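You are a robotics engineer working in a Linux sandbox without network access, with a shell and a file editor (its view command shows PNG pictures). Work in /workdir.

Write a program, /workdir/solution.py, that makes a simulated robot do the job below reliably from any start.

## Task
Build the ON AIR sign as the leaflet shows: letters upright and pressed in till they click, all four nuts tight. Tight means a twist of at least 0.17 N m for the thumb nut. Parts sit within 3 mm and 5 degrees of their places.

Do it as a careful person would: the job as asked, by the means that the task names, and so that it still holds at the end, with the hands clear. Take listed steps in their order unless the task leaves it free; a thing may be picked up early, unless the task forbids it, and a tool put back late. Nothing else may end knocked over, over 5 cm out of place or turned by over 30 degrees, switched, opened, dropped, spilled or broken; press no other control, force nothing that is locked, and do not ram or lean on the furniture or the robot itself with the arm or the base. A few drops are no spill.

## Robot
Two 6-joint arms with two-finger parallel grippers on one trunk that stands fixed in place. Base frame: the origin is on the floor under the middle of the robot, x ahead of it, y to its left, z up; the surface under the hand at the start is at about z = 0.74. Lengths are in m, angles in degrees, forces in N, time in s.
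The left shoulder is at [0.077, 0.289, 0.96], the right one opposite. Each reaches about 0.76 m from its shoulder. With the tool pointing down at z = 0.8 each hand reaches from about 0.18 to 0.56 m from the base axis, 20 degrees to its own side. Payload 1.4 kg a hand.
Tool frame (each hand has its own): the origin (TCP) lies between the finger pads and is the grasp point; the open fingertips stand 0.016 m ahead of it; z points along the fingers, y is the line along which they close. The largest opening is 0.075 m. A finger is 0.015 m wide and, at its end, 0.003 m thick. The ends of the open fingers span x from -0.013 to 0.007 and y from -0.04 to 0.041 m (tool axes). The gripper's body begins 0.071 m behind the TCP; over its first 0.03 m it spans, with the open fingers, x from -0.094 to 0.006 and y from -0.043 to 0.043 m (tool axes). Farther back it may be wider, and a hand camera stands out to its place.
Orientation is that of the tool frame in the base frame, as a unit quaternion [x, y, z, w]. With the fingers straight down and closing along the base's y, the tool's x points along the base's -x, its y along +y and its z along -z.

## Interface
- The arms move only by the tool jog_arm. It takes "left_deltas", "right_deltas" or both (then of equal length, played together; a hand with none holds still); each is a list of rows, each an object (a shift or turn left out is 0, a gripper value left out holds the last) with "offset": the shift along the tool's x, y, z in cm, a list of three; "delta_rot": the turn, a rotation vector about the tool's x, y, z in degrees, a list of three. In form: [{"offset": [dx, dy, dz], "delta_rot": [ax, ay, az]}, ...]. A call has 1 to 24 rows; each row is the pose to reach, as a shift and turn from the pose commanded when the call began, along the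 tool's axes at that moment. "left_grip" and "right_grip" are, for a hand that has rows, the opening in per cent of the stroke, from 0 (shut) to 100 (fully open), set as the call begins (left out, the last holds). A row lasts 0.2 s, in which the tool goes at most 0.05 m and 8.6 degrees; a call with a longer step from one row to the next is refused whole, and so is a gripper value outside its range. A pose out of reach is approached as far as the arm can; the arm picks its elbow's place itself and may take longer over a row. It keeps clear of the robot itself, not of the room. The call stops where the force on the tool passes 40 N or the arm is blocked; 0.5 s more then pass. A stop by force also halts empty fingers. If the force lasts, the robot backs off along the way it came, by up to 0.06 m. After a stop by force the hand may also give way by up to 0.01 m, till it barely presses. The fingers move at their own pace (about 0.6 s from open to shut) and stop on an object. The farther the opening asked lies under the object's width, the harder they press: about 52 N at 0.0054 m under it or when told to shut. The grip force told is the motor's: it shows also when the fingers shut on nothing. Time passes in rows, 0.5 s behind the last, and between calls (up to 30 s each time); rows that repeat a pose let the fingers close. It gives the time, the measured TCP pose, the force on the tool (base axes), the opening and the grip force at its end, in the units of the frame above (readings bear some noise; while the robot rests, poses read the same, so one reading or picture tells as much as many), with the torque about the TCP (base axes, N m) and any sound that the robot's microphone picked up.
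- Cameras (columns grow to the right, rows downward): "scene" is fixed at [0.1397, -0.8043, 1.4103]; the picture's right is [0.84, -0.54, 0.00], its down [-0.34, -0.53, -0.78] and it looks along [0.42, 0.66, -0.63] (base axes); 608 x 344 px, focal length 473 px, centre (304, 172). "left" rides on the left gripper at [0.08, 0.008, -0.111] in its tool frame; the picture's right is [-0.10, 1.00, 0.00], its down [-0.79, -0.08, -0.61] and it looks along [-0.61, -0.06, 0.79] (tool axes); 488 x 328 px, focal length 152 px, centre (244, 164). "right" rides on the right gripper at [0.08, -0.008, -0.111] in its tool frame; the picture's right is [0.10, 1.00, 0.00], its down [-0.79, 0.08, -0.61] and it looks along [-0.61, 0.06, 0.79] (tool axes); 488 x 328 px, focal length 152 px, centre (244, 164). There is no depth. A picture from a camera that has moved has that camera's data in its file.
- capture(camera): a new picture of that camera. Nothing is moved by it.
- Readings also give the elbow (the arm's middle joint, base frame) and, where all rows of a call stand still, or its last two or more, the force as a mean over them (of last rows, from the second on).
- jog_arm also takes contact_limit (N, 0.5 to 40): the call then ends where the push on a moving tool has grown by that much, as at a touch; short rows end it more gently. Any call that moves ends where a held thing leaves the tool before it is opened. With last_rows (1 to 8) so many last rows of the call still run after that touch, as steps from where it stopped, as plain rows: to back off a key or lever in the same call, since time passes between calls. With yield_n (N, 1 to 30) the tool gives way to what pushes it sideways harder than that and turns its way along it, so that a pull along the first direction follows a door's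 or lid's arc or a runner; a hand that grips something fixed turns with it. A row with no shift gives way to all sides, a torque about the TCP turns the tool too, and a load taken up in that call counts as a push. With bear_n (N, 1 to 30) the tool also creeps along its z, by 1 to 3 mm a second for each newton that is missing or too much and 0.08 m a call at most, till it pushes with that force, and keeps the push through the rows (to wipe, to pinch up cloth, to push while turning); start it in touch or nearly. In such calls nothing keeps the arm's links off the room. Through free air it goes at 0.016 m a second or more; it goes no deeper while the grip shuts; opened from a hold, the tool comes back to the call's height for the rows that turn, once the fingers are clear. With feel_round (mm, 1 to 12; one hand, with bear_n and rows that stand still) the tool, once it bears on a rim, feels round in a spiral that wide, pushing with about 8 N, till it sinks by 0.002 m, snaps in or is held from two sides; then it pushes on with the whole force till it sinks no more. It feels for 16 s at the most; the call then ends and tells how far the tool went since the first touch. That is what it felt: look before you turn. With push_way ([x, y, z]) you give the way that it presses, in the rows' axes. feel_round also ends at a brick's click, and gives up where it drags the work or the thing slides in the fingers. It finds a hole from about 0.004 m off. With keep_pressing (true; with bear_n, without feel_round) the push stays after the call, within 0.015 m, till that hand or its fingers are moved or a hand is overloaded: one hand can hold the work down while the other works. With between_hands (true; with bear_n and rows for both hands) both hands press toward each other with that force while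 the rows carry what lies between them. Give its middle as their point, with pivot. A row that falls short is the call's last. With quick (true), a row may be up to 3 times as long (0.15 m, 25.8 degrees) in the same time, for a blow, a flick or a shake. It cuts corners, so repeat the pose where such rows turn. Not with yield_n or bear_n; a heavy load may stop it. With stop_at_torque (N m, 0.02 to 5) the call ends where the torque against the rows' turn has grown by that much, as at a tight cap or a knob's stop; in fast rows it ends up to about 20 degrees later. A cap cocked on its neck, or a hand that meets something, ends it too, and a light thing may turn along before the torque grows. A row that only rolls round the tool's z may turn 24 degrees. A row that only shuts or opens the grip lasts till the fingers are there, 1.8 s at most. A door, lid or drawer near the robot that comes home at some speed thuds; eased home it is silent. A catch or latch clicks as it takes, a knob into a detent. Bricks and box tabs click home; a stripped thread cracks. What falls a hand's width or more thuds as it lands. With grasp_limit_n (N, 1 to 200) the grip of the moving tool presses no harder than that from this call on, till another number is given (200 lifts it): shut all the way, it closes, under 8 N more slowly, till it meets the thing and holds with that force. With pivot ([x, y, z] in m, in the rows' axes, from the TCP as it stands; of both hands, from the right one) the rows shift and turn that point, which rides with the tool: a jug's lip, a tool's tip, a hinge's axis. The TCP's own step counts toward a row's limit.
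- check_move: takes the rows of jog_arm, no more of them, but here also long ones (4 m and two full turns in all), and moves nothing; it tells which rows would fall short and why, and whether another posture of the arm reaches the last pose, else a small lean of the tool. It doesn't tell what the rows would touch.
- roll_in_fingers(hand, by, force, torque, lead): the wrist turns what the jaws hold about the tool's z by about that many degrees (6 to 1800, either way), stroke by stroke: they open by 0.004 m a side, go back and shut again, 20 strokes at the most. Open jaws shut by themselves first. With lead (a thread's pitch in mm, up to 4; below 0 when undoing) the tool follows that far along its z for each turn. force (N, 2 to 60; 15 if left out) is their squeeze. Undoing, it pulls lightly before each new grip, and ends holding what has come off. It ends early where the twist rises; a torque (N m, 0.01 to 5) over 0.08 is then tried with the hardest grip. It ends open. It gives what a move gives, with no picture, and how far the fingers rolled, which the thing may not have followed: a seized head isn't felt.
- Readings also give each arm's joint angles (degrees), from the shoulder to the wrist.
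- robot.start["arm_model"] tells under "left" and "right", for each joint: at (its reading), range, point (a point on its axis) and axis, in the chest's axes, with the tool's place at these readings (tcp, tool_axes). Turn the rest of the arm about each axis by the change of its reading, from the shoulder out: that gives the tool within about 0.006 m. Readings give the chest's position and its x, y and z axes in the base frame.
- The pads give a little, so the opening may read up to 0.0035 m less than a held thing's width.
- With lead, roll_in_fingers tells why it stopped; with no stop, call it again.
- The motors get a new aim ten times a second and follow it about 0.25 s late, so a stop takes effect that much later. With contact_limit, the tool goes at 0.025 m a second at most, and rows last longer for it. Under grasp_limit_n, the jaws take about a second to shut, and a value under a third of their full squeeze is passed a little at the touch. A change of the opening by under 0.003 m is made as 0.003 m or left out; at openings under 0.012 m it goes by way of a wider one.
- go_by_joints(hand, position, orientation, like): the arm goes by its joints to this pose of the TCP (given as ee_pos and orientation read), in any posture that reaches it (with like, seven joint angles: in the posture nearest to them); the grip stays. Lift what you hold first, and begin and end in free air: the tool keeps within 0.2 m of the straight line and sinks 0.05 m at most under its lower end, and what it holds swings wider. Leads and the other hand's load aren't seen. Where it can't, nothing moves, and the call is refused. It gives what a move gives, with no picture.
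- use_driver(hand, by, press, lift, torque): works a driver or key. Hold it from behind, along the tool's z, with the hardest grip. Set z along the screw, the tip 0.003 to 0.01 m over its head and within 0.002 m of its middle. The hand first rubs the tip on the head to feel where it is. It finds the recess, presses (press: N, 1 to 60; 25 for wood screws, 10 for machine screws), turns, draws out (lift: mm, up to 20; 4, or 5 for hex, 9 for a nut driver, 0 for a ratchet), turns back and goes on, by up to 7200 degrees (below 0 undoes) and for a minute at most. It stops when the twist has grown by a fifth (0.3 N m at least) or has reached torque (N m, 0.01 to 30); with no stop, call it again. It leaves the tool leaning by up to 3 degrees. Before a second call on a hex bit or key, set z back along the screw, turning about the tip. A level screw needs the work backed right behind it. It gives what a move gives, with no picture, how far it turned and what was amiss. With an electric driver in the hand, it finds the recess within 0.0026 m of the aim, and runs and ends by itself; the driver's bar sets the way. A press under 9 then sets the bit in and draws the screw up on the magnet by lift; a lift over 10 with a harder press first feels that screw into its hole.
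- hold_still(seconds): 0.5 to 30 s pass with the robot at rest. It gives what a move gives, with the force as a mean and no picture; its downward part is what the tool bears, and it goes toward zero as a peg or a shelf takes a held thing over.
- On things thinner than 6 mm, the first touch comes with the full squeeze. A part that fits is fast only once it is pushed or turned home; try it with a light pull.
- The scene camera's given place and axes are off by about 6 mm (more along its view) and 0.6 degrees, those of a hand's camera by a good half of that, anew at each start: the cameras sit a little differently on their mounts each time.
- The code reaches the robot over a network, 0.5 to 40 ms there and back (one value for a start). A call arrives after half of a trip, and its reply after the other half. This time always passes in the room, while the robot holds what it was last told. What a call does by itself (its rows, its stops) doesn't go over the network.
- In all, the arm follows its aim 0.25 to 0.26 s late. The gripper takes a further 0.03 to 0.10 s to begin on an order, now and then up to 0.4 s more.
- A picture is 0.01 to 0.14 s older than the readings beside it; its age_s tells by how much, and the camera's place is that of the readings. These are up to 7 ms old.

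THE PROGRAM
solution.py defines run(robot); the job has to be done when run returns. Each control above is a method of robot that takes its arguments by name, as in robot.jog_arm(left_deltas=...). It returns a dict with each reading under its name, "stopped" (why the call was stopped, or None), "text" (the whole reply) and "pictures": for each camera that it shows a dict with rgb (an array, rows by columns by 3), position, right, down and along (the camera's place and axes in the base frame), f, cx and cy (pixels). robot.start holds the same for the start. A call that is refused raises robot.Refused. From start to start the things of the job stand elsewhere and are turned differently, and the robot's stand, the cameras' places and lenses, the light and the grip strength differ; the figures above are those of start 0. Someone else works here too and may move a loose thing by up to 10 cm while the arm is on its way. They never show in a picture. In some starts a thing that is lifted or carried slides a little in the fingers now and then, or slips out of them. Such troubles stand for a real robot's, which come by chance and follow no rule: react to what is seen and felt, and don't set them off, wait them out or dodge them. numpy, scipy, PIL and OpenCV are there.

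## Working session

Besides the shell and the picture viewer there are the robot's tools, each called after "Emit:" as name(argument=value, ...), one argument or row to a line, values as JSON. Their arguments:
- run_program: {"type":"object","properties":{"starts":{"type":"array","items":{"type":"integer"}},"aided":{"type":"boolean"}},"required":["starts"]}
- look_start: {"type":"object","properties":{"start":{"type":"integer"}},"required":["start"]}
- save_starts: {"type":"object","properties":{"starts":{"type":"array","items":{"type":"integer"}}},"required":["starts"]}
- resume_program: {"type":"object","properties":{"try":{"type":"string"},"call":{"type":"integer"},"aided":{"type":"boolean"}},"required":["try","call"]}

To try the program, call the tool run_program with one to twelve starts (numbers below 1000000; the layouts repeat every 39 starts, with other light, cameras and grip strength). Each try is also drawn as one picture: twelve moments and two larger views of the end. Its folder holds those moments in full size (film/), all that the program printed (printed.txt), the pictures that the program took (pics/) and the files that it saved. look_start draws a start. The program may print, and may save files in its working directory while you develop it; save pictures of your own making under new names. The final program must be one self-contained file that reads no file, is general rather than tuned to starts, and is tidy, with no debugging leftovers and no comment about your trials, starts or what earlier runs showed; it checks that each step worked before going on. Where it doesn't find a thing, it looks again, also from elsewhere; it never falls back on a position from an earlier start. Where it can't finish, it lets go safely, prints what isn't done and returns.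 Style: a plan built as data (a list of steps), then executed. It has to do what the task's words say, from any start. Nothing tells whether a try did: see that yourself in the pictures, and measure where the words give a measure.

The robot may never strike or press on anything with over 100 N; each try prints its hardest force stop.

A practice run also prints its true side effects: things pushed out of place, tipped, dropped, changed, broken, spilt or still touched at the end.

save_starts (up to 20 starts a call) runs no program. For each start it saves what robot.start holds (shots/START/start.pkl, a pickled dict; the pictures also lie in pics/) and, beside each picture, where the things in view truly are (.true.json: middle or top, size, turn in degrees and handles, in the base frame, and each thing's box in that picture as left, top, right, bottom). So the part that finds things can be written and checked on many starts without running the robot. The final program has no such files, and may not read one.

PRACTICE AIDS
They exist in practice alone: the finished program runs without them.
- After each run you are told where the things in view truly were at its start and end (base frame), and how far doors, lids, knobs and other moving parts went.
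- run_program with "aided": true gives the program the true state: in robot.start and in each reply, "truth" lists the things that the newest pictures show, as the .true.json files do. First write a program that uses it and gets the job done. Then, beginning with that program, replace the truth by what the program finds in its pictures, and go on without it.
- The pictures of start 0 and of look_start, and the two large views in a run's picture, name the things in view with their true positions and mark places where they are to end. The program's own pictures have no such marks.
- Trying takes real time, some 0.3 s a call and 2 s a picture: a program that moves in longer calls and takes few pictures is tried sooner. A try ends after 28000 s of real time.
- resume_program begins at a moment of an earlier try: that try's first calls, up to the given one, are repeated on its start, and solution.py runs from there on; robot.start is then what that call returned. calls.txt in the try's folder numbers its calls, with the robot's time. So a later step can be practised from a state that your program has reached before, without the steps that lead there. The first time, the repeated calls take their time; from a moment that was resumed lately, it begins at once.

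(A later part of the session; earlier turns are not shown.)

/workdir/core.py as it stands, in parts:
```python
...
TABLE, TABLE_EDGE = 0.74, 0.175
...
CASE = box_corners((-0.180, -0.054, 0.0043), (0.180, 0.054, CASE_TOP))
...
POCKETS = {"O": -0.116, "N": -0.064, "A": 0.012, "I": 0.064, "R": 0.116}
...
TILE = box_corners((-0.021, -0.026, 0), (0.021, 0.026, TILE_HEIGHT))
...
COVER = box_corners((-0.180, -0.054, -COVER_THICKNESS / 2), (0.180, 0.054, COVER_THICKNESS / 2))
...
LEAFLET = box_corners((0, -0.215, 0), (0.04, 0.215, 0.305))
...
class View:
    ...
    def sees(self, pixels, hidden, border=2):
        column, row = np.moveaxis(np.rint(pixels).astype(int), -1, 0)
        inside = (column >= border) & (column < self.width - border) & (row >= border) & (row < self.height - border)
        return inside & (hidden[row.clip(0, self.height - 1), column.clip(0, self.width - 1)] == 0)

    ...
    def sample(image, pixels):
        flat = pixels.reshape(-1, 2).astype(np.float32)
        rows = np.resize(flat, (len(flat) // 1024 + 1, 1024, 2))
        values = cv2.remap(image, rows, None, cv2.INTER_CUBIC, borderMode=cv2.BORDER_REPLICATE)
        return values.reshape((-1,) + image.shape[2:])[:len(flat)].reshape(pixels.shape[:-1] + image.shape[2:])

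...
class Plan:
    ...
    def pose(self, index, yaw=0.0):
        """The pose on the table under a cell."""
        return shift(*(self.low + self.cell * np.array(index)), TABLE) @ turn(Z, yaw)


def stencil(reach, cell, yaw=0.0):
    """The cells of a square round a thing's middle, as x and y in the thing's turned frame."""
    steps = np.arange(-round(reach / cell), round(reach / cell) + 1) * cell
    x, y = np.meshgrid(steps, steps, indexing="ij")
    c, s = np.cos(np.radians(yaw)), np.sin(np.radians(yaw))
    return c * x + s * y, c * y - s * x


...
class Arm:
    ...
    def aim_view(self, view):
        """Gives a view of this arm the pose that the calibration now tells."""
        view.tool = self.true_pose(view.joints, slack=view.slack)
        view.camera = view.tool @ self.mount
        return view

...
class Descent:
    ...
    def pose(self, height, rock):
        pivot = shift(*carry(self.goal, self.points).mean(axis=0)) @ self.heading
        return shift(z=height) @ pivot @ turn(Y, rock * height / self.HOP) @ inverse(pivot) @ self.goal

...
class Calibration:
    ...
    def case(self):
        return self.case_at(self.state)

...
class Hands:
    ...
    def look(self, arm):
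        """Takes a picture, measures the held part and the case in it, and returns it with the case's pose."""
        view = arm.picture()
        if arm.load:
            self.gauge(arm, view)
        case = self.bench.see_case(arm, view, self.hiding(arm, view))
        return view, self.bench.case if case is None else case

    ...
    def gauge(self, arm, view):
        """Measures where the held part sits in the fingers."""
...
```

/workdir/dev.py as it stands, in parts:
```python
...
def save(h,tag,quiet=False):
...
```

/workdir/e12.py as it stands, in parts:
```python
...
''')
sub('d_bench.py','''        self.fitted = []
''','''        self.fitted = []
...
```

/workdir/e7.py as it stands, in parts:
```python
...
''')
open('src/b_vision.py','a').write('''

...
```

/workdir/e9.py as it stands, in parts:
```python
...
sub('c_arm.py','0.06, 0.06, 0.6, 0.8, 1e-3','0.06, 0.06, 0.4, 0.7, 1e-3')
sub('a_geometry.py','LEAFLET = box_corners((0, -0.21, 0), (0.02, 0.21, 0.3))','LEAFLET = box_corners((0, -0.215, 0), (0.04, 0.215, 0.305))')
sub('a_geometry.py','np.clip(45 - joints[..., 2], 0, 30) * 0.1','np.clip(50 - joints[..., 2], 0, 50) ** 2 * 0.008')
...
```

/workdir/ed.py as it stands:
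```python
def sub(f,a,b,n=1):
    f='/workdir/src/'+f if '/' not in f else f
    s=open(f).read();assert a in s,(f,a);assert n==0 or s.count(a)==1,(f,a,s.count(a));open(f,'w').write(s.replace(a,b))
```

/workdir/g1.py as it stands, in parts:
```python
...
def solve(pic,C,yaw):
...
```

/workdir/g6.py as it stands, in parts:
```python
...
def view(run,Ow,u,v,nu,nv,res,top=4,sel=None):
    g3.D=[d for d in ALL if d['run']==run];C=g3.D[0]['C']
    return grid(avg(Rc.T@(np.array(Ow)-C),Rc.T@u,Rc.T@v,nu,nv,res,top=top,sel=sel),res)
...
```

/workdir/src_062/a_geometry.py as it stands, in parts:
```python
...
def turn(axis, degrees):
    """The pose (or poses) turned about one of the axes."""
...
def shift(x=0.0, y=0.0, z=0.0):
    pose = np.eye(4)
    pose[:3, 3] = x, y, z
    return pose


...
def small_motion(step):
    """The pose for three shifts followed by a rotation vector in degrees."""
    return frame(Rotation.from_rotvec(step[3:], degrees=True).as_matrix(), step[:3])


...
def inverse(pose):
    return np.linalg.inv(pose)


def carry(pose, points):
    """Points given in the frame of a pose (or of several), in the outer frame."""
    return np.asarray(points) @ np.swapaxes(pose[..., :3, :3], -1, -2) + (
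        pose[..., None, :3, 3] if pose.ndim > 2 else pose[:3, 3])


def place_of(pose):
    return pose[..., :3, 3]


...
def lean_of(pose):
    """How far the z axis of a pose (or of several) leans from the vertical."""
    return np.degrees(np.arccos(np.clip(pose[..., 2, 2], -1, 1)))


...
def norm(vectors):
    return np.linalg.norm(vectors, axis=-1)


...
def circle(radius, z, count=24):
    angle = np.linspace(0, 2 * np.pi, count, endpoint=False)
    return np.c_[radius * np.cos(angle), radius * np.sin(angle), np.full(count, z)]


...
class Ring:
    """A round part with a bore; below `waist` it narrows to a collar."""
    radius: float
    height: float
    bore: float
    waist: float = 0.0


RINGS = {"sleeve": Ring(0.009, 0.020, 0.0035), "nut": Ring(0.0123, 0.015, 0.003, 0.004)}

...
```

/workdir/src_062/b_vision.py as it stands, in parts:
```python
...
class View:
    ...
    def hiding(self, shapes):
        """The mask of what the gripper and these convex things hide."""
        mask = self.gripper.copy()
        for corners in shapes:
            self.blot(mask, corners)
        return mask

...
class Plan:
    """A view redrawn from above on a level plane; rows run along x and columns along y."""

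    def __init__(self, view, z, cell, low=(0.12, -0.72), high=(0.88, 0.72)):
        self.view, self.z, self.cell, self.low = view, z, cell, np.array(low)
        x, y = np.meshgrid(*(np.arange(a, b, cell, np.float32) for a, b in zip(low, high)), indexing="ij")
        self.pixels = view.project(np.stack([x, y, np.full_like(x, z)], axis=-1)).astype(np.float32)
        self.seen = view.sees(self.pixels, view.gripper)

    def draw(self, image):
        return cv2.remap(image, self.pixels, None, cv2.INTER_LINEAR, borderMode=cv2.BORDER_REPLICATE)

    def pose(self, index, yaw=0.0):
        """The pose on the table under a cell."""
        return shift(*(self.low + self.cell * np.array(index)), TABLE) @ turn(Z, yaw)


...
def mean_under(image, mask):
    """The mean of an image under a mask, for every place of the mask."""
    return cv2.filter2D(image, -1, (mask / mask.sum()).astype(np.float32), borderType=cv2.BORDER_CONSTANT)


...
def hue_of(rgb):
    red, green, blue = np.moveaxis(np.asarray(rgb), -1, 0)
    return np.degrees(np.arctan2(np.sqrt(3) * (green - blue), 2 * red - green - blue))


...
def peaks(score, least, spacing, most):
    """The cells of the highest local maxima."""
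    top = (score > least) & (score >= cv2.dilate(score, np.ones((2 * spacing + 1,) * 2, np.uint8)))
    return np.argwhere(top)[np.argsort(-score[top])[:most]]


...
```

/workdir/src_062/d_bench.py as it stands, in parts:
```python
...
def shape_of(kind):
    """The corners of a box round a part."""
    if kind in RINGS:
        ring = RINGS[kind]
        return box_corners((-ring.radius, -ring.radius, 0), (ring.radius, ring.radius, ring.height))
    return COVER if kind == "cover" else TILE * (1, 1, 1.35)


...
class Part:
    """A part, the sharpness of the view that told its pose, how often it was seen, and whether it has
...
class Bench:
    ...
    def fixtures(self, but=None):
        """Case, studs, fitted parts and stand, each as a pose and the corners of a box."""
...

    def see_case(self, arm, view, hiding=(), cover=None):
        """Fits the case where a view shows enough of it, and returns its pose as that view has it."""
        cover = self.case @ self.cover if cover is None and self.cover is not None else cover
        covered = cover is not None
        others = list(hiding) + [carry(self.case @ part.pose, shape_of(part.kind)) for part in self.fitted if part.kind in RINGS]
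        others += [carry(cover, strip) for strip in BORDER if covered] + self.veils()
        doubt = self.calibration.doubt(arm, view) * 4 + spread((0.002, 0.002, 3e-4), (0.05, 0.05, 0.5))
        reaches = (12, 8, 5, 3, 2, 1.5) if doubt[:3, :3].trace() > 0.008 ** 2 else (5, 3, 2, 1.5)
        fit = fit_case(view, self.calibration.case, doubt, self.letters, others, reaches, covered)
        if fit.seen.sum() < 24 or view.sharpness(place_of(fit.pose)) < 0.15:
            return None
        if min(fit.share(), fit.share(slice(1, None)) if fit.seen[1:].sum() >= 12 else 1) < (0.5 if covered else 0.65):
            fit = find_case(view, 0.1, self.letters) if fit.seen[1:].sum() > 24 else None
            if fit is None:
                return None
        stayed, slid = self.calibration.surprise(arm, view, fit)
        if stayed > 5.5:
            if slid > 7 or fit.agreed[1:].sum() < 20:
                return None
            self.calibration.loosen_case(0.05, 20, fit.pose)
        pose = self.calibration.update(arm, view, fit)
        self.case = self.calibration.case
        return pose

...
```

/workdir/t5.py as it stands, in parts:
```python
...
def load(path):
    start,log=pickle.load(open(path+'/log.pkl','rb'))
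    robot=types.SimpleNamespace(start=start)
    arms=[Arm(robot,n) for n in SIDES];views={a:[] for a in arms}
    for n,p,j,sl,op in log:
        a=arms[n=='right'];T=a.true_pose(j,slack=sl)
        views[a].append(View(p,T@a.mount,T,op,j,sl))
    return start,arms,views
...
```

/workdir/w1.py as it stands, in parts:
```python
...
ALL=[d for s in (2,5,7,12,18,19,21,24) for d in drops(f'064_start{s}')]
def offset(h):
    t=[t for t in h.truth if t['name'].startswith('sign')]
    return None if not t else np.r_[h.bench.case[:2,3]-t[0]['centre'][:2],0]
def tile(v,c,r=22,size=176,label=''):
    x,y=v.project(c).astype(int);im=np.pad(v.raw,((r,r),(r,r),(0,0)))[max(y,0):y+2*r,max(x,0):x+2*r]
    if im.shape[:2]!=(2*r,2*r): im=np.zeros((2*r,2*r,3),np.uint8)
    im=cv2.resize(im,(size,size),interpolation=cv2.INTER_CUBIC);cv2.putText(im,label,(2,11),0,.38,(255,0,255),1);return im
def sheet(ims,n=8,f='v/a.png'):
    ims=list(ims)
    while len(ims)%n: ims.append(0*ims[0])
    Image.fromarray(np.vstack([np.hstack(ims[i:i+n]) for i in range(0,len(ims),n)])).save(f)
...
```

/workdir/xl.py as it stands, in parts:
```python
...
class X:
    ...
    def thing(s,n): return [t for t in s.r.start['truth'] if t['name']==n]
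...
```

View /workdir/v/a.png

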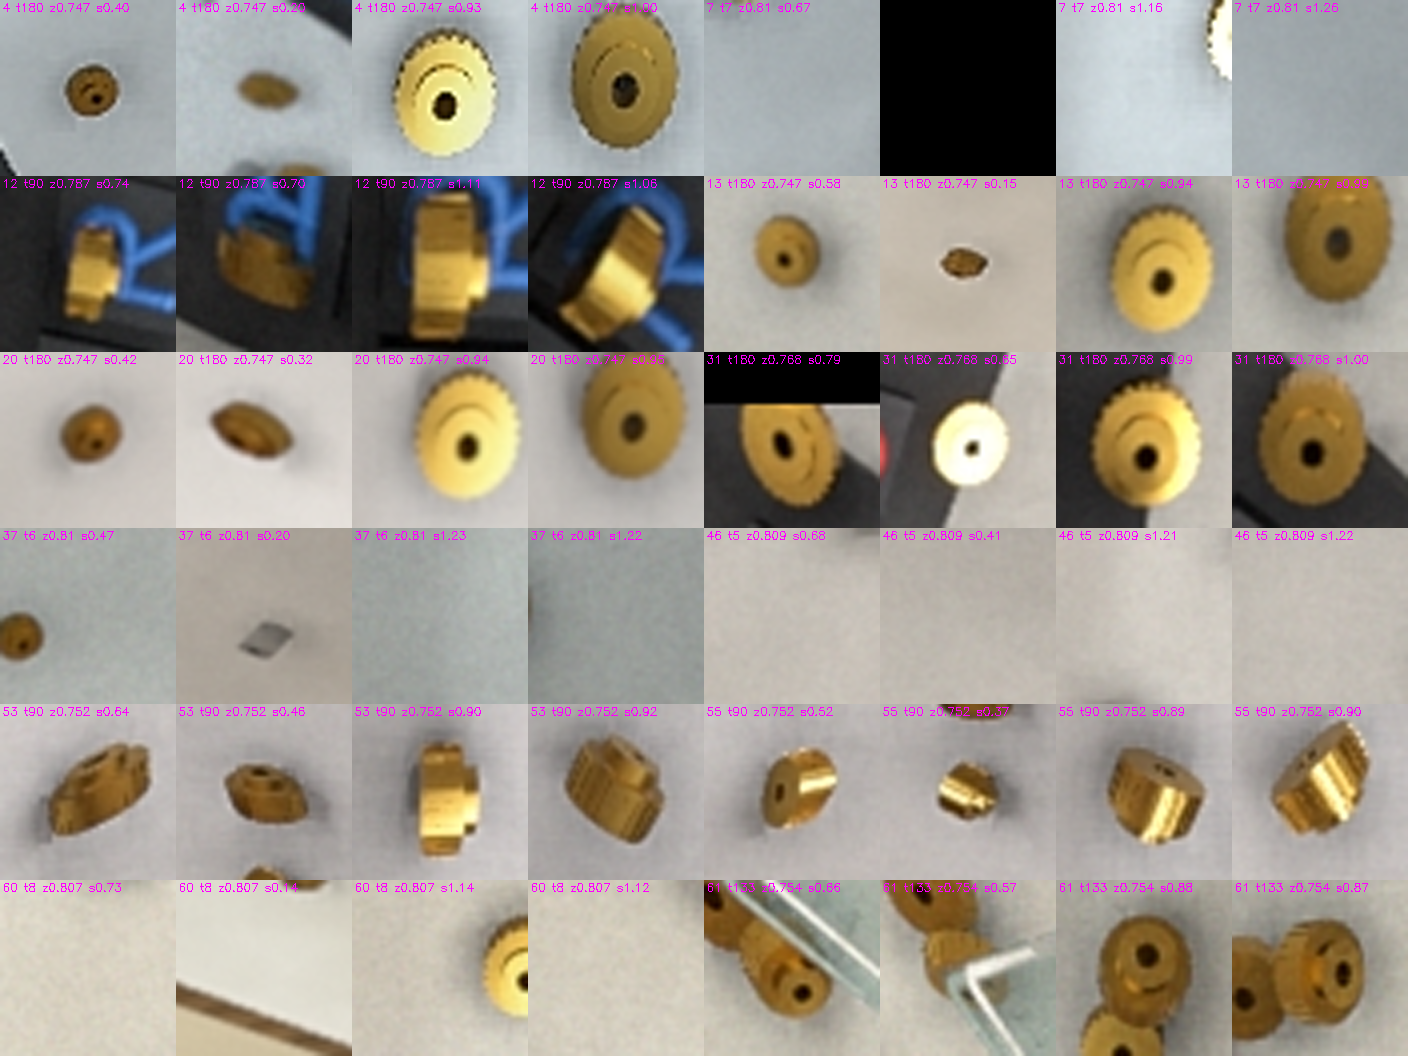

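```bash
cd /workdir; for f in $(grep -l "not in the fingers" runs/*/log.txt); do r=$(echo $f | cut -d/ -f2); echo -n "$r: "; grep "SETBACK.*not in the fingers" $f | sed 's/SETBACK the //; s/ is not in the fingers <//' | awk '{printf "%s(%s,%s) ", $1,$(NF-3),$(NF-2)}' | cut -c1-200; echo; done; ls runs | sed 's/_start.*//' | uniq -c | tail -14 | awk '{printf "%s:%s ",$2,$1}'
```

```text
033_start4: A(not,in) 

053_start3: A(lower,g) 

060_start13: O(take,g) 

051:1 052:4 053:3 054:8 055:1 056:2 057:1 059:8 060:12 061:1 062:1 063:12 064:8 065:2 
```

```bash
cd /workdir; for f in runs/05[2-9]*/log.txt runs/06[0-3]*/log.txt; do r=$(echo $f | cut -d/ -f2); o=$(awk '/^=====STEP/{s=$2} /^SETBACK/ && /stopped on its way </{print s":"$(NF-3)"/"$(NF-2)"/"$(NF-1)} /leaves|left the|slipped|lost/{print "["s" "substr($0,index($0,"T ")+6,70)"]"}' $f | head -4 | tr '\n' ' '); [ -n "$o" ] && echo "$r $o"; done | cut -c1-330
```

```text
052_start3 [1 1 stopped in row 15 (left hand): the held thing left the tool; the com] 1:g/lower/travel 
053_start3 [3 stopped in row 3 (left hand): the held thing left the tool; the comman] 
054_start3 [1 1 stopped in row 14 (left hand): the held thing left the tool; the com] 1:g/lower/travel [7 2 stopped in row 5 (left hand): the held thing left the tool; the comm] 7:g/lower/travel 
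054_start6 [12 stopped in row 6 (right hand): the held thing left the tool; the comma] 12:g/lower/travel 
059_start11 [13 3 stopped in row 12 (right hand): the held thing left the tool; the co] 13:g/lower/travel [13 1 stopped in row 5 (right hand): the held thing left the tool; the com] 13:g/lower/travel 
059_start5 3:recover/withdraw/rest 
059_start9 [14 5 stopped in row 6 (right hand): the held thing left the tool; the com] 14:g/lower/travel 
060_start13 [1 stopped in row 14 (left hand): the held thing left the tool; the comma] 1:set_aside/put_down/travel [1 4 stopped in row 1 (right hand): the held thing left the tool; the com] 
060_start17 [1 stopped in row 18 (left hand): the held thing left the tool; the comma] 1:g/lower/travel [13 2 stopped in row 14 (right hand): the held thing left the tool; the co] 13:g/lower/travel 
063_start0 [14 5 stopped in row 7 (right hand): the held thing left the tool; the com] 14:fetch/put_down/travel 
063_start16 [12 3 stopped in row 7 (left hand): the held thing left the tool; the comm] 12:g/lower/travel 
063_start18 [12  stopped in row 4 (left hand): the held thing left the tool; the comma] 
063_start20 [1  stopped in row 21 (left hand): the held thing left the tool; the comm] 1:g/lower/travel 
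063_start3 [11 4 stopped in row 13 (left hand): the held thing left the tool; the com] 11:g/lower/travel 
063_start6 [3 1 stopped in row 9 (left hand): the held thing left the tool; the comm] 3:g/lower/travel 
```

```bash
cd /workdir; cp -r src src_065
python3 - <<'E'
from ed import sub
sub('a_geometry.py','''    """A round part with a bore; below `waist` it narrows to a collar."""
    radius: float
    height: float
    bore: float
    waist: float = 0.0
''','''    """A round part with a bore; below `waist` it narrows to the radius of its collar."""
    radius: float
    height: float
    bore: float
    waist: float = 0.0
    collar: float = 0.0

    @property
    def drums(self):
        """Its cylinders from the foot up, each as a radius and the heights of both ends."""
        return [(self.collar, 0, self.waist)] * (self.waist > 0) + [(self.radius, self.waist, self.height)]
''')
sub('a_geometry.py','Ring(0.0123, 0.015, 0.003, 0.004)','Ring(0.0123, 0.015, 0.003, 0.004, 0.007)')
E
cat > src/b_vision2.py <<'E'


# ---------------------------------------------------------------------------------------------
# Rings that have fallen, and may lie anywhere and any way up
# ---------------------------------------------------------------------------------------------

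class Patch:
    """What a view shows round a point, redrawn as if it were seen straight on."""
    CELLS = np.stack(stencil(0.024, 0.001), axis=-1)[np.hypot(*stencil(0.024, 0.001)) < 0.024]
    DIRECTIONS = circle(1, 0, 60)[:, :2]

    def __init__(self, view, point):
        self.eye, self.distance = place_of(view.camera), norm(point - place_of(view.camera))
        self.axes = Rotation.align_vectors([point - self.eye], [(0, 0, 1)])[0].as_matrix()
        pixels = view.project(point + self.CELLS @ self.axes[:, :2].T)
        seen = view.sees(pixels, view.gripper)
        self.cells, self.rgb = self.CELLS[seen], view.sample(view.rgb, pixels)[seen]
        self.reaches = (self.DIRECTIONS @ self.cells.T).astype(np.float32)
        self.sectors = special.softmax(self.cells @ circle(400, 0, 10)[:, :2].T, axis=1)
        self.grain = 0.7 * self.distance / view.focus

    def project(self, points):
        local = (points - self.eye) @ self.axes
        return local[:, :2] / local[:, 2:] * self.distance

    def depth(self, points):
        """How deep each cell lies within the outline of a convex thing."""
        return ((self.DIRECTIONS @ self.project(points).T).max(axis=1, keepdims=True).astype(np.float32) - self.reaches).min(axis=0)

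    def layers(self, ring, pose, blur):
        """How much each cell shows of a ring's bore, its flat faces, its shadow, each strip of its wall and
        each sector of the ground."""
        eye, blur = carry(inverse(pose), self.eye)[Z], np.hypot(blur, self.grain)
        face = wall = shadow = 0
        for radius, low, high in ring.drums[::1 if eye > ring.waist else -1]:
            ends = [carry(pose, circle(radius, z)) for z in (low, high)]
            depth = self.depth(np.vstack(ends))
            body, top = special.ndtr(depth / blur), special.ndtr(self.depth(ends[int(eye > low)]) / blur) * (not low < eye < high)
            face, wall, shadow = face * (1 - body) + top, wall * (1 - body) + body - top, np.maximum(shadow, special.ndtr(depth / 0.005))
        bore = face * special.ndtr(self.depth(carry(pose, circle(ring.bore, ring.height * (eye > 0)))) / blur)
        foot, head = self.project(carry(pose, [(0, 0, 0), (0, 0, ring.height)]))
        across = (self.cells - foot) @ ((head - foot)[::-1] * (1, -1)) / (norm(head - foot) + 1e-9) / ring.radius
        strips, ground = special.softmax(-(across[:, None] - np.linspace(-0.9, 0.9, 7)) ** 2 / 0.06, axis=1), 1 - face - wall
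        return np.c_[bore, face - bore, shadow * ground, wall[:, None] * strips, ground[:, None] * self.sectors]

    def colours(self, layers):
        """The colours of layers that best explain the patch, and what they leave unexplained."""
        mean = self.rgb.mean(axis=0)
        colours = np.linalg.solve(layers.T @ layers + 0.3 * np.eye(layers.shape[1]), layers.T @ (self.rgb - mean))
        return colours, (self.rgb - mean - layers @ colours).ravel()


def fit_tumbled(patches, ring, start, sigma, blurs):
    """Shifts and tilts a ring until it explains some patches, each of which may be a little off. `start` is the
    pose of its middle. Returns the share of the contrast that is left unexplained, and the new such pose."""
    def pose_at(step):
        return shift(*step[:3]) @ start @ small_motion(np.r_[0, 0, 0, step[3:], 0])

    def layers_at(patch, step, blur):
        return patch.layers(ring, pose_at(step) @ shift(z=-ring.height / 2), blur)

    prior = np.diag(np.r_[np.broadcast_to(sigma, 3), 30, 30, np.full(3 * len(patches), 0.001)] ** -2)
    shares = [np.c_[np.eye(5), np.kron(unit, np.eye(5, 3))] for unit in np.eye(len(patches))]
    state, probes = np.zeros(len(prior)), np.array([2e-4, 2e-4, 2e-4, 1, 1])
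    for blur in blurs:
        information, pull = prior.copy(), -prior @ state
        for patch, share in zip(patches, shares):
            layers = layers_at(patch, share @ state, blur)
            colours, error = patch.colours(layers)
            slopes = np.array([((layers_at(patch, share @ state + step, blur) - layers) @ colours).ravel() for step in np.diag(probes)])
            slopes = share.T @ (slopes / probes[:, None])
            weighted = slopes / (error ** 2 + 2 * error.var() + 1e-4) / 6
            information, pull = information + weighted @ slopes.T, pull + weighted @ error
        state = state + np.linalg.solve(information, pull)
    left = [np.abs(patch.colours(layers_at(patch, share @ state, blurs[-1]))[1]).mean() / np.abs(patch.colours(patch.sectors)[1]).mean()
            for patch, share in zip(patches, shares)]
    return np.exp(np.log(left).mean()), pose_at(state[:5])
E
cat build.py | head -20
cat > w2.py <<'E'
from w1 import *
import time
def tumbled(views,kind,point,sigma=0.006,log=None):
    ring=RINGS[kind];P=[Patch(v,point) for v in views]
    axes=[(0,0),(0,180)]+[(y,t) for t in (45,90,135) for y in range(0,360,45)]
    if not ring.waist: axes=[a for a in axes if a[1]<90 or a[1]==90 and a[0]<180]
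    fits=[fit_tumbled(P,ring,shift(*point)@turn(Z,y)@turn(Y,t),sigma,(.003,.002,.0015,.001)) for y,t in axes]
    fits=sorted(fits,key=lambda f:f[0])[:6]
    fits=sorted([fit_tumbled(P,ring,f[1],sigma,(.0007,0,0,0)) for f in fits],key=lambda f:f[0])
    return fits
def draw(v,kind,pose,c,label):
    im=tile(v,c,label=label);r=22;x,y=v.project(c).astype(int);ring=RINGS[kind];p=pose@shift(z=-ring.height/2)
    for rad,lo,hi in ring.drums:
        for z in (lo,hi):
            q=(v.project(carry(p,circle(rad,z)))-(x-r,y-r)+.5)*4-.5;cv2.polylines(im,[np.rint(q*16).astype(np.int32)],True,(255,0,0) if z==ring.height else (0,0,255),1,cv2.LINE_AA,4)
    return im
def case_of(d):
    off=next(o for o in (offset(state(d['run'],k)) for k in d['looks'][::-1]) if o is not None);return d['c']+off
if __name__=='__main__':
    rng=np.random.default_rng(0);ims=[]
    for i,d in enumerate(ALL):
        if not d['close'] or d['c'][2]>.8: continue
        c=case_of(d);vs=[look(d['run'],k)[2] for k in d['close']];t=time.time()
        fits=tumbled(vs,d['kind'],c+rng.normal(0,.003,3));u,p=fits[0]
        alt=[f for f in fits if abs(f[1][:3,2]@p[:3,2])<.9 or d['kind']=='nut' and f[1][:3,2]@p[:3,2]<0][:1]
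        print(i,d['kind'],d['tilt'],'u %.2f lean %.0f'%(u,lean_of(p)),1000*(place_of(p)-c),['%.2f lean %.0f'%(a[0],lean_of(a[1])) for a in alt],'%.1fs'%(time.time()-t))
        ims+=[draw(v,d['kind'],p,c,f'{i}') for v in vs]
    sheet(ims)
E
python3 build.py; python3 w2.py 2>&1 | tail -30
```

```text
import glob,sys
src=''.join(open(f).read() for f in sorted(glob.glob('/workdir/src/*.py')))
open('/workdir/core.py','w').write(src)
if len(sys.argv)>1:
    open('/workdir/solution.py','w').write(src+(''.join('\n\n'+open(f).read() for f in sys.argv[1:]) if sys.argv[1]!='final' else ''))
    import subprocess,tempfile
    with tempfile.TemporaryDirectory() as d: print(subprocess.run([sys.executable,'-c','import runpy;runpy.run_path("/workdir/solution.py")["run"];print("import ok")'],cwd=d,capture_output=True,text=True,stderr=None) if 0 else subprocess.getoutput(f'cd {d} && {sys.executable} -c \'import runpy;runpy.run_path("/workdir/solution.py")["run"];print("import ok")\' 2>&1 | tail -4'))
0 sleeve 90.0 u 0.37 lean 83 [ 0.04 -0.05 -0.78] ['0.50 lean 52'] 0.9s
1 sleeve 0.0 u 0.35 lean 1 [0.74 0.44 1.75] ['0.54 lean 99'] 0.9s
4 nut 180.0 u 0.39 lean 23 [ 1.77  1.63 -5.87] ['0.43 lean 159'] 2.0s
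12 nut 90.0 u 0.54 lean 101 [-3.28 -1.56 -0.58] ['0.56 lean 78'] 1.9s
13 nut 180.0 u 0.25 lean 178 [-5.22 -0.45 -1.45] ['0.27 lean 5'] 1.7s
16 sleeve 90.0 u 0.27 lean 89 [-3.5  -2.72 -0.68] ['0.43 lean 38'] 0.9s
20 nut 180.0 u 0.46 lean 42 [ -0.37   1.92 -11.35] ['0.50 lean 146'] 2.0s
25 sleeve 52.0 u 0.67 lean 59 [ 3.76 -2.99  3.23] ['0.74 lean 51'] 0.9s
26 sleeve 90.0 u 0.43 lean 77 [2.51 0.02 8.  ] ['0.48 lean 71'] 0.9s
31 nut 180.0 u 0.51 lean 36 [  0.07   2.33 -10.33] ['0.52 lean 176'] 1.9s
33 sleeve 90.0 u 0.37 lean 90 [-3.23  0.73 -1.6 ] ['0.52 lean 52'] 0.8s
40 sleeve 90.0 u 0.33 lean 92 [1.39 0.34 1.25] ['0.51 lean 72'] 0.9s
42 sleeve 90.0 u 0.35 lean 88 [ 0.06 -0.1   1.37] ['0.40 lean 56'] 0.9s
43 sleeve 90.0 u 0.47 lean 68 [ 3.95 -2.72 -2.24] ['0.49 lean 94'] 0.9s
53 nut 90.0 u 0.34 lean 75 [ 0.93  1.09 -0.37] ['0.36 lean 116'] 1.8s
55 nut 90.0 u 0.39 lean 89 [-1.03  3.04 -7.04] ['0.57 lean 65'] 2.0s
58 sleeve 180.0 u 0.39 lean 23 [4.11 0.78 5.02] ['0.41 lean 15'] 0.9s
61 nut 133.0 u 0.34 lean 136 [-0.41  0.38  0.29] ['0.34 lean 47'] 1.9s
```

View /workdir/v/a.png

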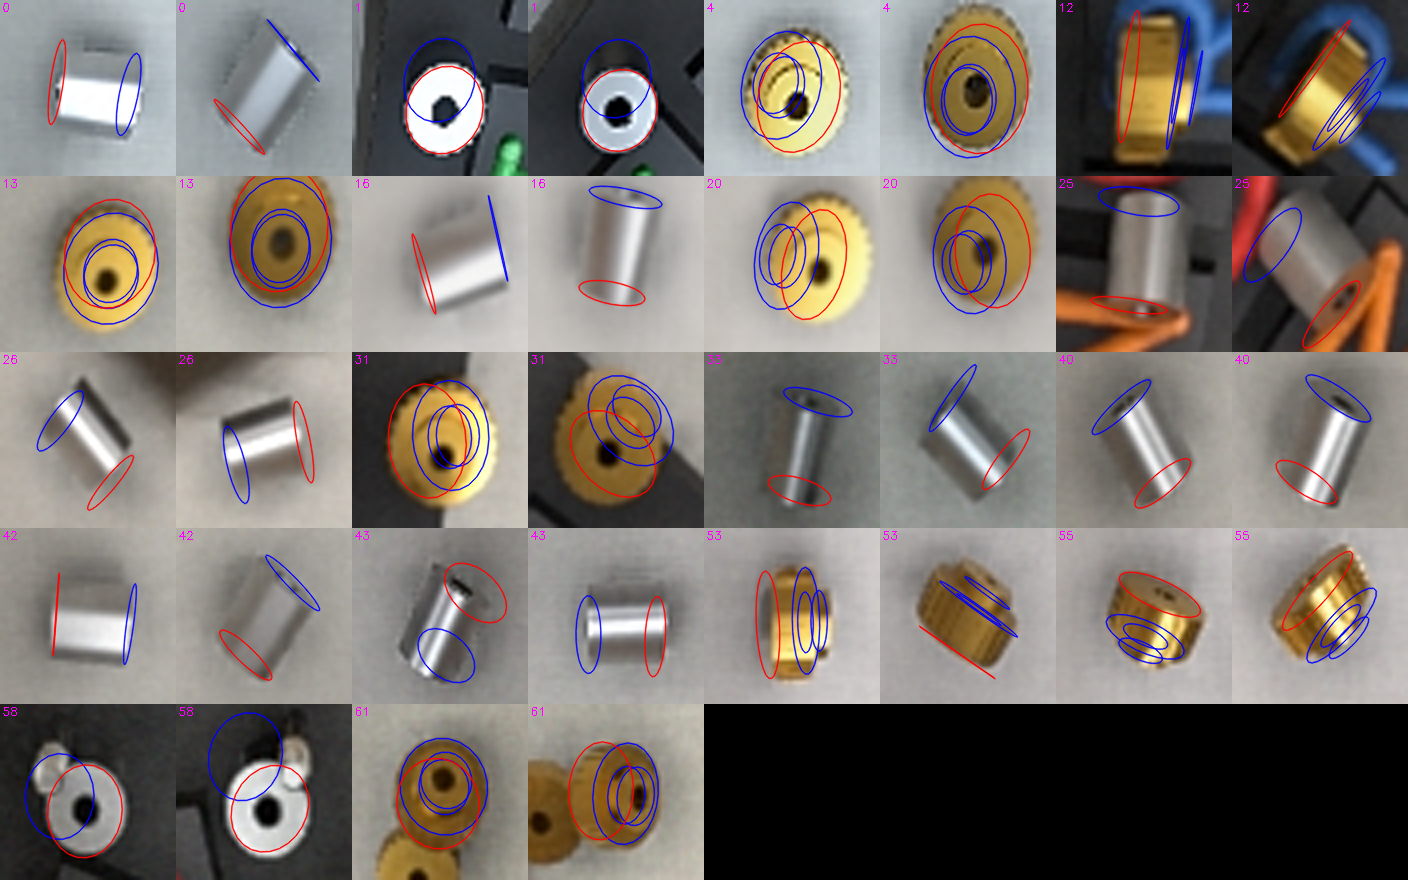

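```bash
cd /workdir; python3 - <<'E'
from ed import sub
sub('b_vision2.py','''    CELLS = np.stack(stencil(0.024, 0.001), axis=-1)[np.hypot(*stencil(0.024, 0.001)) < 0.024]
    DIRECTIONS = circle(1, 0, 60)[:, :2]

    def __init__(self, view, point):
        self.eye, self.distance = place_of(view.camera), norm(point - place_of(view.camera))
        self.axes = Rotation.align_vectors([point - self.eye], [(0, 0, 1)])[0].as_matrix()
        pixels = view.project(point + self.CELLS @ self.axes[:, :2].T)
        seen = view.sees(pixels, view.gripper)
        self.cells, self.rgb = self.CELLS[seen], view.sample(view.rgb, pixels)[seen]
''','''    CELLS = np.stack(stencil(0.024, 0.001), axis=-1)
    DIRECTIONS = circle(1, 0, 60)[:, :2]

    def __init__(self, view, point, blur):
        self.eye, self.distance = place_of(view.camera), norm(point - place_of(view.camera))
        self.axes = Rotation.align_vectors([point - self.eye], [(0, 0, 1)])[0].as_matrix()
        pixels = view.project(point + self.CELLS @ self.axes[:, :2].T)
        seen = view.sees(pixels, view.gripper) & (norm(self.CELLS) < 0.021 + 2 * blur)
        self.cells, self.rgb = self.CELLS[seen], ndimage.gaussian_filter(view.sample(view.rgb, pixels), (1000 * blur,) * 2 + (0,))[seen]
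''')
sub('b_vision2.py','self.grain = 0.7 * self.distance / view.focus','self.blur = np.hypot(blur, 0.6 * self.distance / view.focus)')
sub('b_vision2.py','def layers(self, ring, pose, blur):','def layers(self, ring, pose):')
sub('b_vision2.py','eye, blur = carry(inverse(pose), self.eye)[Z], np.hypot(blur, self.grain)','eye, blur = carry(inverse(pose), self.eye)[Z], self.blur')
sub('b_vision2.py','''        return np.c_[bore, face - bore, shadow * ground, wall[:, None] * strips, ground[:, None] * self.sectors]
''','''        sheen = (face - bore)[:, None] * (self.cells - head) / ring.radius
        return np.c_[bore, face - bore, 0.3 * sheen, 0.2 * shadow * ground, wall[:, None] * strips, ground[:, None] * self.sectors]
''')
s=open('src/b_vision2.py').read()
s=s[:s.index('    def colours(self, layers):')]+'''    def explain(self, layers, values):
        """The weights of layers that best explain some values of the cells."""
        return np.linalg.solve(layers.T @ layers + 0.3 * np.eye(layers.shape[1]), layers.T @ values)

    def unexplained(self, layers):
        return self.rgb - layers @ self.explain(layers, self.rgb)


def fit_tumbled(patches, ring, start, sigma, rounds):
    """Shifts and tilts a ring until it explains some patches, each of which may be a little off. `start` is the
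    pose of its middle. Returns the share of the contrast that is left unexplained, and the new such pose."""
    def pose_at(step):
        return shift(*step[:3]) @ start @ small_motion(np.r_[0, 0, 0, step[3:], 0])

    def layers_at(patch, step):
        return patch.layers(ring, pose_at(step) @ shift(z=-ring.height / 2))

    prior = np.diag(np.r_[np.broadcast_to(sigma, 5), np.full(3 * len(patches), 0.001)] ** -2)
    shares = [np.c_[np.eye(5), np.kron(unit, np.eye(5, 3))] for unit in np.eye(len(patches))]
    state, probes = np.zeros(len(prior)), np.array([2e-4, 2e-4, 2e-4, 1, 1])
    for _ in range(rounds):
        information, pull = prior.copy(), -prior @ state
        for patch, share in zip(patches, shares):
            layers = layers_at(patch, share @ state)
            colours, error = patch.explain(layers, patch.rgb), patch.unexplained(layers).ravel()
            slopes = np.array([(layers_at(patch, share @ state + step) - layers) @ colours for step in np.diag(probes)])
            slopes = share.T @ ((slopes - layers @ patch.explain(layers, slopes)).reshape(5, -1) / probes[:, None])
            weighted = slopes / (error ** 2 + 4 * error.var() + 1e-4) / 6
            information, pull = information + weighted @ slopes.T, pull + weighted @ error
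        state = state + np.linalg.solve(information, pull)
    left = [patch.unexplained(layers_at(patch, share @ state)).var() / patch.unexplained(patch.sectors).var() for patch, share in zip(patches, shares)]
    return np.exp(np.log(left).mean()), pose_at(state[:5])
'''
s=s.replace("        self.reaches =","        self.rgb -= self.rgb.mean(axis=0)\n        self.reaches =")
open('src/b_vision2.py','w').write(s)
s=open('w2.py').read()
s=s.replace("P=[Patch(v,point) for v in views]","P=[Patch(v,point,.0015) for v in views];sigma=[sigma]*3+[20,20]").replace("sigma,(.003,.002,.0015,.001))","sigma,5)").replace("[:6]\n","[:6];P=[Patch(v,place_of(fits[0][1]),0) for v in views]\n").replace("sigma,(.0007,0,0,0))","sigma,5)")
open('w2.py','w').write(s)
E
python3 build.py; python3 w2.py 2>&1 | tail -30
```

```text
0 sleeve 90.0 u 0.13 lean 85 [-0.43 -2.54  5.08] ['0.31 lean 46'] 1.1s
1 sleeve 0.0 u 0.08 lean 2 [0.43 0.24 2.95] ['0.30 lean 45'] 1.1s
4 nut 180.0 u 0.10 lean 178 [-1.47 -1.97  8.43] ['0.12 lean 9'] 2.5s
12 nut 90.0 u 0.22 lean 92 [ 0.47 -1.67  9.68] ['0.28 lean 79'] 2.5s
13 nut 180.0 u 0.04 lean 179 [-5.35 -1.94  5.94] ['0.06 lean 8'] 2.2s
16 sleeve 90.0 u 0.09 lean 89 [-3.89 -2.68  0.11] ['0.22 lean 60'] 1.0s
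20 nut 180.0 u 0.06 lean 175 [-4.93 -4.48  6.38] ['0.08 lean 15'] 2.2s
25 sleeve 52.0 u 0.45 lean 50 [ 1.75 -3.06  9.16] ['0.48 lean 80'] 1.0s
26 sleeve 90.0 u 0.13 lean 76 [ 1.87  0.33 16.08] [] 1.0s
31 nut 180.0 u 0.17 lean 179 [ 0.46 -2.75  7.06] ['0.19 lean 5'] 2.2s
33 sleeve 90.0 u 0.07 lean 91 [-3.37 -1.3   7.53] ['0.38 lean 33'] 1.1s
40 sleeve 90.0 u 0.12 lean 90 [0.94 0.34 0.82] ['0.32 lean 50'] 1.0s
42 sleeve 90.0 u 0.11 lean 97 [ 0.83 -1.94  4.05] ['0.17 lean 54'] 1.0s
43 sleeve 90.0 u 0.12 lean 92 [ 0.82 -1.05  1.43] ['0.45 lean 55'] 1.0s
53 nut 90.0 u 0.12 lean 80 [-0.3  -1.27  2.82] ['0.15 lean 119'] 2.1s
55 nut 90.0 u 0.10 lean 89 [-1.36  0.12 -1.29] ['0.27 lean 63'] 2.4s
58 sleeve 180.0 u 0.09 lean 13 [ 3.46 -1.86  9.28] ['0.26 lean 62'] 1.1s
61 nut 133.0 u 0.10 lean 134 [-0.94  1.74  5.02] ['0.11 lean 60'] 2.4s
```

View /workdir/v/a.png

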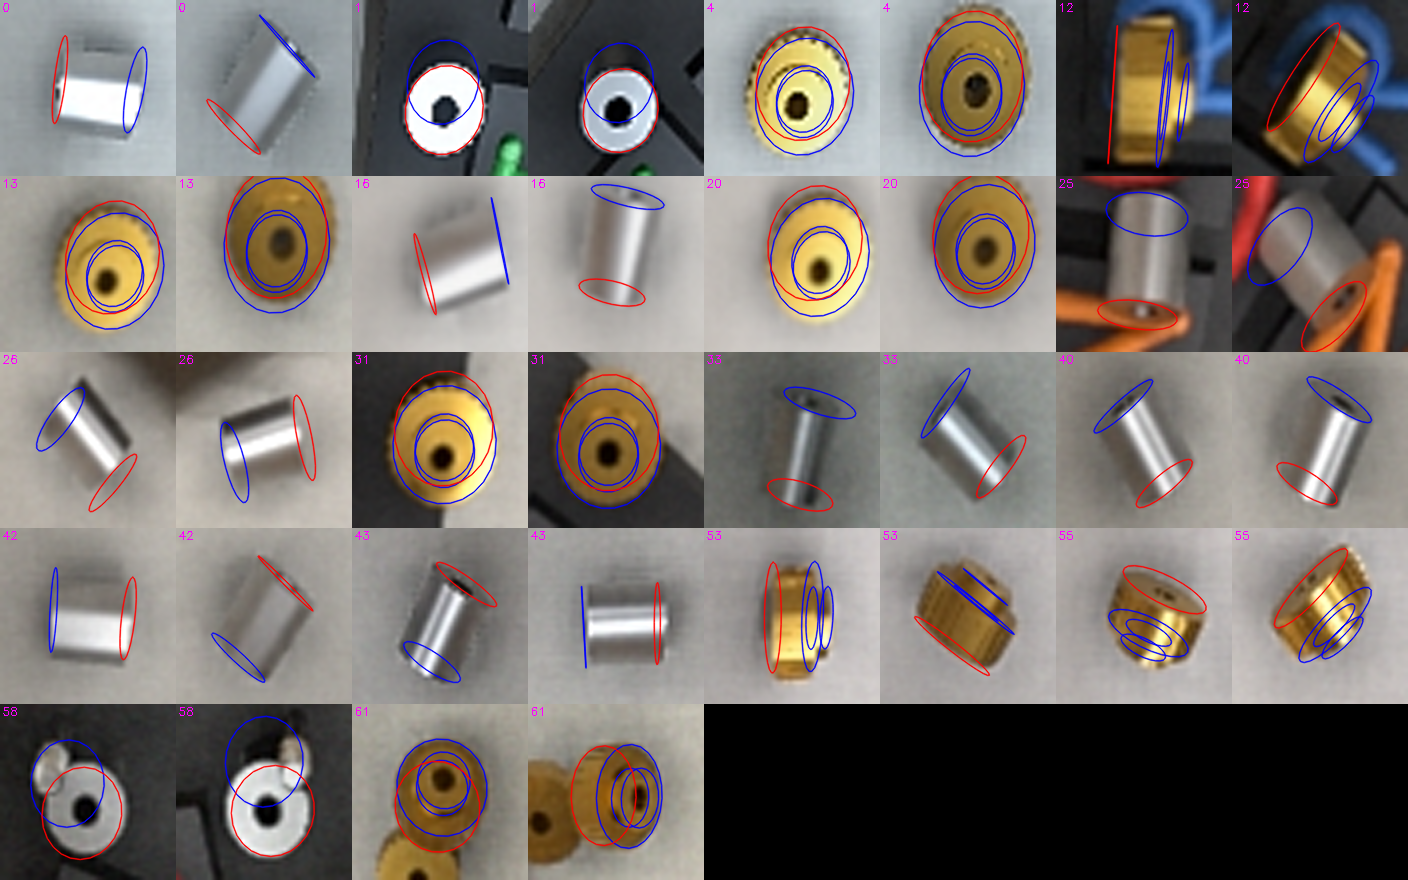

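```bash
cd /workdir; sed -n '/^class Plan/,/^def stencil/p' src/b_vision.py | head -8; cat >> src/b_vision2.py <<'E'


def stray_spots(looks, kind, level_at):
    """The places where a ring of a kind may lie, the likeliest first. Each look is a view and the mask of the
    known things in it; `level_at` tells the height of what a ring would rest on."""
    votes, weights, radius = 0, 1e-9, np.hypot(*stencil(0.026, 0.002))
    for view, hidden in looks:
        plan = Plan(view, lambda spots: level_at(spots) + 0.01, 0.002, (TABLE_EDGE, -0.68), (0.8, 0.68))
        rgb = plan.draw(view.rgb)
        chroma, light = np.ptp(rgb, axis=2), rgb.max(axis=2)
        if kind == "nut":
            alike = (np.abs(hue_of(rgb) - 43) < 16) & (chroma > np.minimum(0.45 * light, 0.25).clip(0.12))
        else:
            usual = cv2.medianBlur((100 * light).clip(0, 255).astype(np.uint8), 21) / 100
            alike = (np.abs(light - usual) / 0.15).clip(max=1) * (chroma < 0.3 * light) * (light > 0.28)
        weight = view.sees(plan.pixels, hidden) * (view.camera[2, 3] - plan.points[..., 2]) ** 2 / norm(plan.points - place_of(view.camera)) ** 4
        votes, weights = votes + weight * alike, weights + weight
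    alike = (votes / weights).astype(np.float32)
    score = mean_under(alike, radius < 0.009) - 1.5 * mean_under(alike, np.abs(radius - 0.022) < 0.004)
    return [(plan.points[tuple(index)], score[tuple(index)]) for index in peaks(score, 0.1, 8, 12)], alike
E
python3 - <<'E'
from ed import sub
sub('b_vision.py','''        self.pixels = view.project(np.stack([x, y, np.full_like(x, z)], axis=-1)).astype(np.float32)
''','''        self.points = np.dstack([x, y, z(np.dstack([x, y])) if callable(z) else np.full_like(x, z)])
        self.pixels = view.project(self.points).astype(np.float32)
''')
sub('b_vision.py','''"""A view redrawn from above on a level plane; rows run along x and columns along y."""''','''"""A view redrawn from above, at a height or at those that a function gives; rows run along x and columns along y."""''')
sub('b_vision.py','self.view, self.z, self.cell, self.low = view, z, cell, np.array(low)','self.view, self.cell, self.low = view, cell, np.array(low)')
sub('d_bench.py','''    def see_case(self, arm''','''    def level_at(self, spots):
        """The height of what a ring would come to rest on at spots (x and y)."""
        tops = [(shift(), CASE)] + [(part.pose, TILE * (1, 1, 1.15)) for part in self.fitted if part.kind in POCKETS]
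        level = np.full(spots.shape[:-1], TABLE)
        for pose, corners in tops + [(self.cover, COVER)] * (self.cover is not None):
            pose = self.case @ pose
            level[(np.abs((spots - pose[:2, 3]) @ pose[:2, :2]) < corners[-1, :2]).all(axis=-1)] = pose[2, 3] + corners[-1, 2]
        return level

    def see_case(self, arm''')
E
grep -n "plan\.z\|\.z\b" src/*.py | head; cat > w3.py <<'E'
from w1 import *
import time
def known(b,v,parts):
    sh=[carry(*t) for t in b.fixtures()[1:5]]+[carry(b.case@p.pose,shape_of(p.kind)) for p in b.fitted if p.kind in RINGS]+[carry(p.pose,shape_of(p.kind)) for p in parts]+[carry(b.leaflet@shift(z=.04),LEAFLET[:4])]
    return v.hiding(sh)
if __name__=='__main__':
  ims=[]
  for s in (2,5,7,12,18,19,21,24):
    D=[d for d in ALL if d['run']==f'064_start{s}' and .7<d['c'][2]<.8];run=D[0]['run'];h=state(run,D[0]['looks'][-1]);b=h.bench
    off=next(o for o in (offset(state(run,k)) for k in D[0]['looks'][::-1]) if o is not None)
    vs=[look(run,k) for k in D[0]['looks']];vs=[h.arms[a.name=='right'].aim_view(v) for _,a,v in vs]
    parts=[Part(d['kind'],shift(*(d['c']+off)[:2],TABLE)) for d in D if not d['close']];row=[]
    for kind in RINGS:
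        t=time.time();sp,al=stray_spots([(v,known(b,v,parts)) for v in vs],kind,b.level_at);o=[]
        for p,sc in sp[:7]:
            m=[d for d in D if norm((d['c']+off-p)[:2])<.016];o.append('%.2f%s'%(sc,'[%s%.0f %.0f]'%(m[0]['kind'][0],m[0]['tilt'],1000*norm((m[0]['c']+off-p)[:2])) if m else '(%.0f,%.0f)'%tuple(1000*p[:2])))
        print(s,kind,sum(d['kind']==kind and bool(d['close']) for d in D),' '.join(o),'%.1f'%(time.time()-t))
        row.append(al)
    ims.append(np.dstack([row[1],row[0],row[0]]))
  Image.fromarray((255*np.vstack([np.hstack(ims[i:i+2]) for i in range(0,8,2)])).astype(np.uint8)).save('v/a.png')
E
python3 build.py; python3 w3.py 2>&1 | tail -30
```

```text
class Plan:
    """A view redrawn from above on a level plane; rows run along x and columns along y."""

    def __init__(self, view, z, cell, low=(0.12, -0.72), high=(0.88, 0.72)):
        self.view, self.z, self.cell, self.low = view, z, cell, np.array(low)
        x, y = np.meshgrid(*(np.arange(a, b, cell, np.float32) for a, b in zip(low, high)), indexing="ij")
        self.pixels = view.project(np.stack([x, y, np.full_like(x, z)], axis=-1)).astype(np.float32)
        self.seen = view.sees(self.pixels, view.gripper)
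2 sleeve 2 0.61(273,-62) 0.61(651,462) 0.56[s90 10] 0.55(641,-260) 0.55(313,78) 0.47(413,74) 0.44(241,-378) 1.1
2 nut 1 1.00(239,-360) 1.00(239,-362) 0.94[n180 3] 0.80(505,668) 0.74(623,660) 0.73(463,668) 0.65(355,-112) 1.1
5 sleeve 0 0.67(559,-256) 0.59(217,-292) 0.58(311,-266) 0.57(295,86) 0.55(671,-178) 0.45[n180 16] 0.45(307,-134) 1.1
5 nut 2 0.99[n180 9] 0.99(433,-338) 0.86[n90 3] 0.82(459,-174) 0.75(185,670) 0.71(457,0) 0.64(301,-382) 1.0
7 sleeve 1 0.59(783,562) 0.57[s90 6] 0.50(789,-96) 0.50(771,-166) 0.50(401,-6) 0.47(207,-588) 0.46(403,80) 1.1
7 nut 1 0.99[n180 7] 0.86(567,90) 0.77(575,-84) 0.61(447,26) 1.0
12 sleeve 2 0.64(329,-242) 0.61[s52 2] 0.54(677,618) 0.46(677,574) 0.42(427,-238) 0.40(663,454) 0.39(179,-384) 1.1
12 nut 1 0.81(499,-180) 0.75(519,-4) 0.73(183,670) 0.58(339,670) 0.57(375,-52) 0.57(423,670) 0.57(241,670) 1.1
18 sleeve 1 0.64[s90 5] 0.61(207,668) 0.53(353,126) 0.47(373,-90) 0.45(195,-562) 0.45(791,-638) 0.44(723,516) 1.1
18 nut 0 0.99(405,-370) 0.99(563,-420) 0.74(557,-176) 0.74(547,6) 0.61(413,-58) 0.11(551,-60) 0.11(555,-60) 1.0
19 sleeve 3 0.64[s90 4] 0.61[s90 2] 0.59[s90 6] 0.55(777,670) 0.55(775,638) 0.51(253,-662) 0.47(421,16) 1.0
19 nut 0 0.97(455,-278) 0.78(485,-134) 0.76(605,96) 0.75(571,-672) 0.73(585,-78) 0.72(605,-672) 0.63(465,48) 1.0
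21 sleeve 0 0.60(295,-666) 0.55(253,-544) 0.54(481,8) 0.49(229,604) 0.47(481,96) 0.46(225,-574) 0.43(481,-122) 1.1
21 nut 2 0.95[n90 3] 0.94[n90 1] 0.73(629,132) 0.67(581,-674) 0.65(521,42) 0.65(667,-38) 0.28(637,92) 1.0
24 sleeve 1 0.61(665,582) 0.49(701,-256) 0.42(665,670) 0.42[s180 2] 0.41(667,100) 0.38(639,-324) 0.38(183,-388) 1.1
24 nut 1 0.97(557,-230) 0.97(417,-438) 0.84(479,96) 0.75(481,-78) 0.65(337,80) 0.63[n133 6] 0.25(747,-244) 1.0
```

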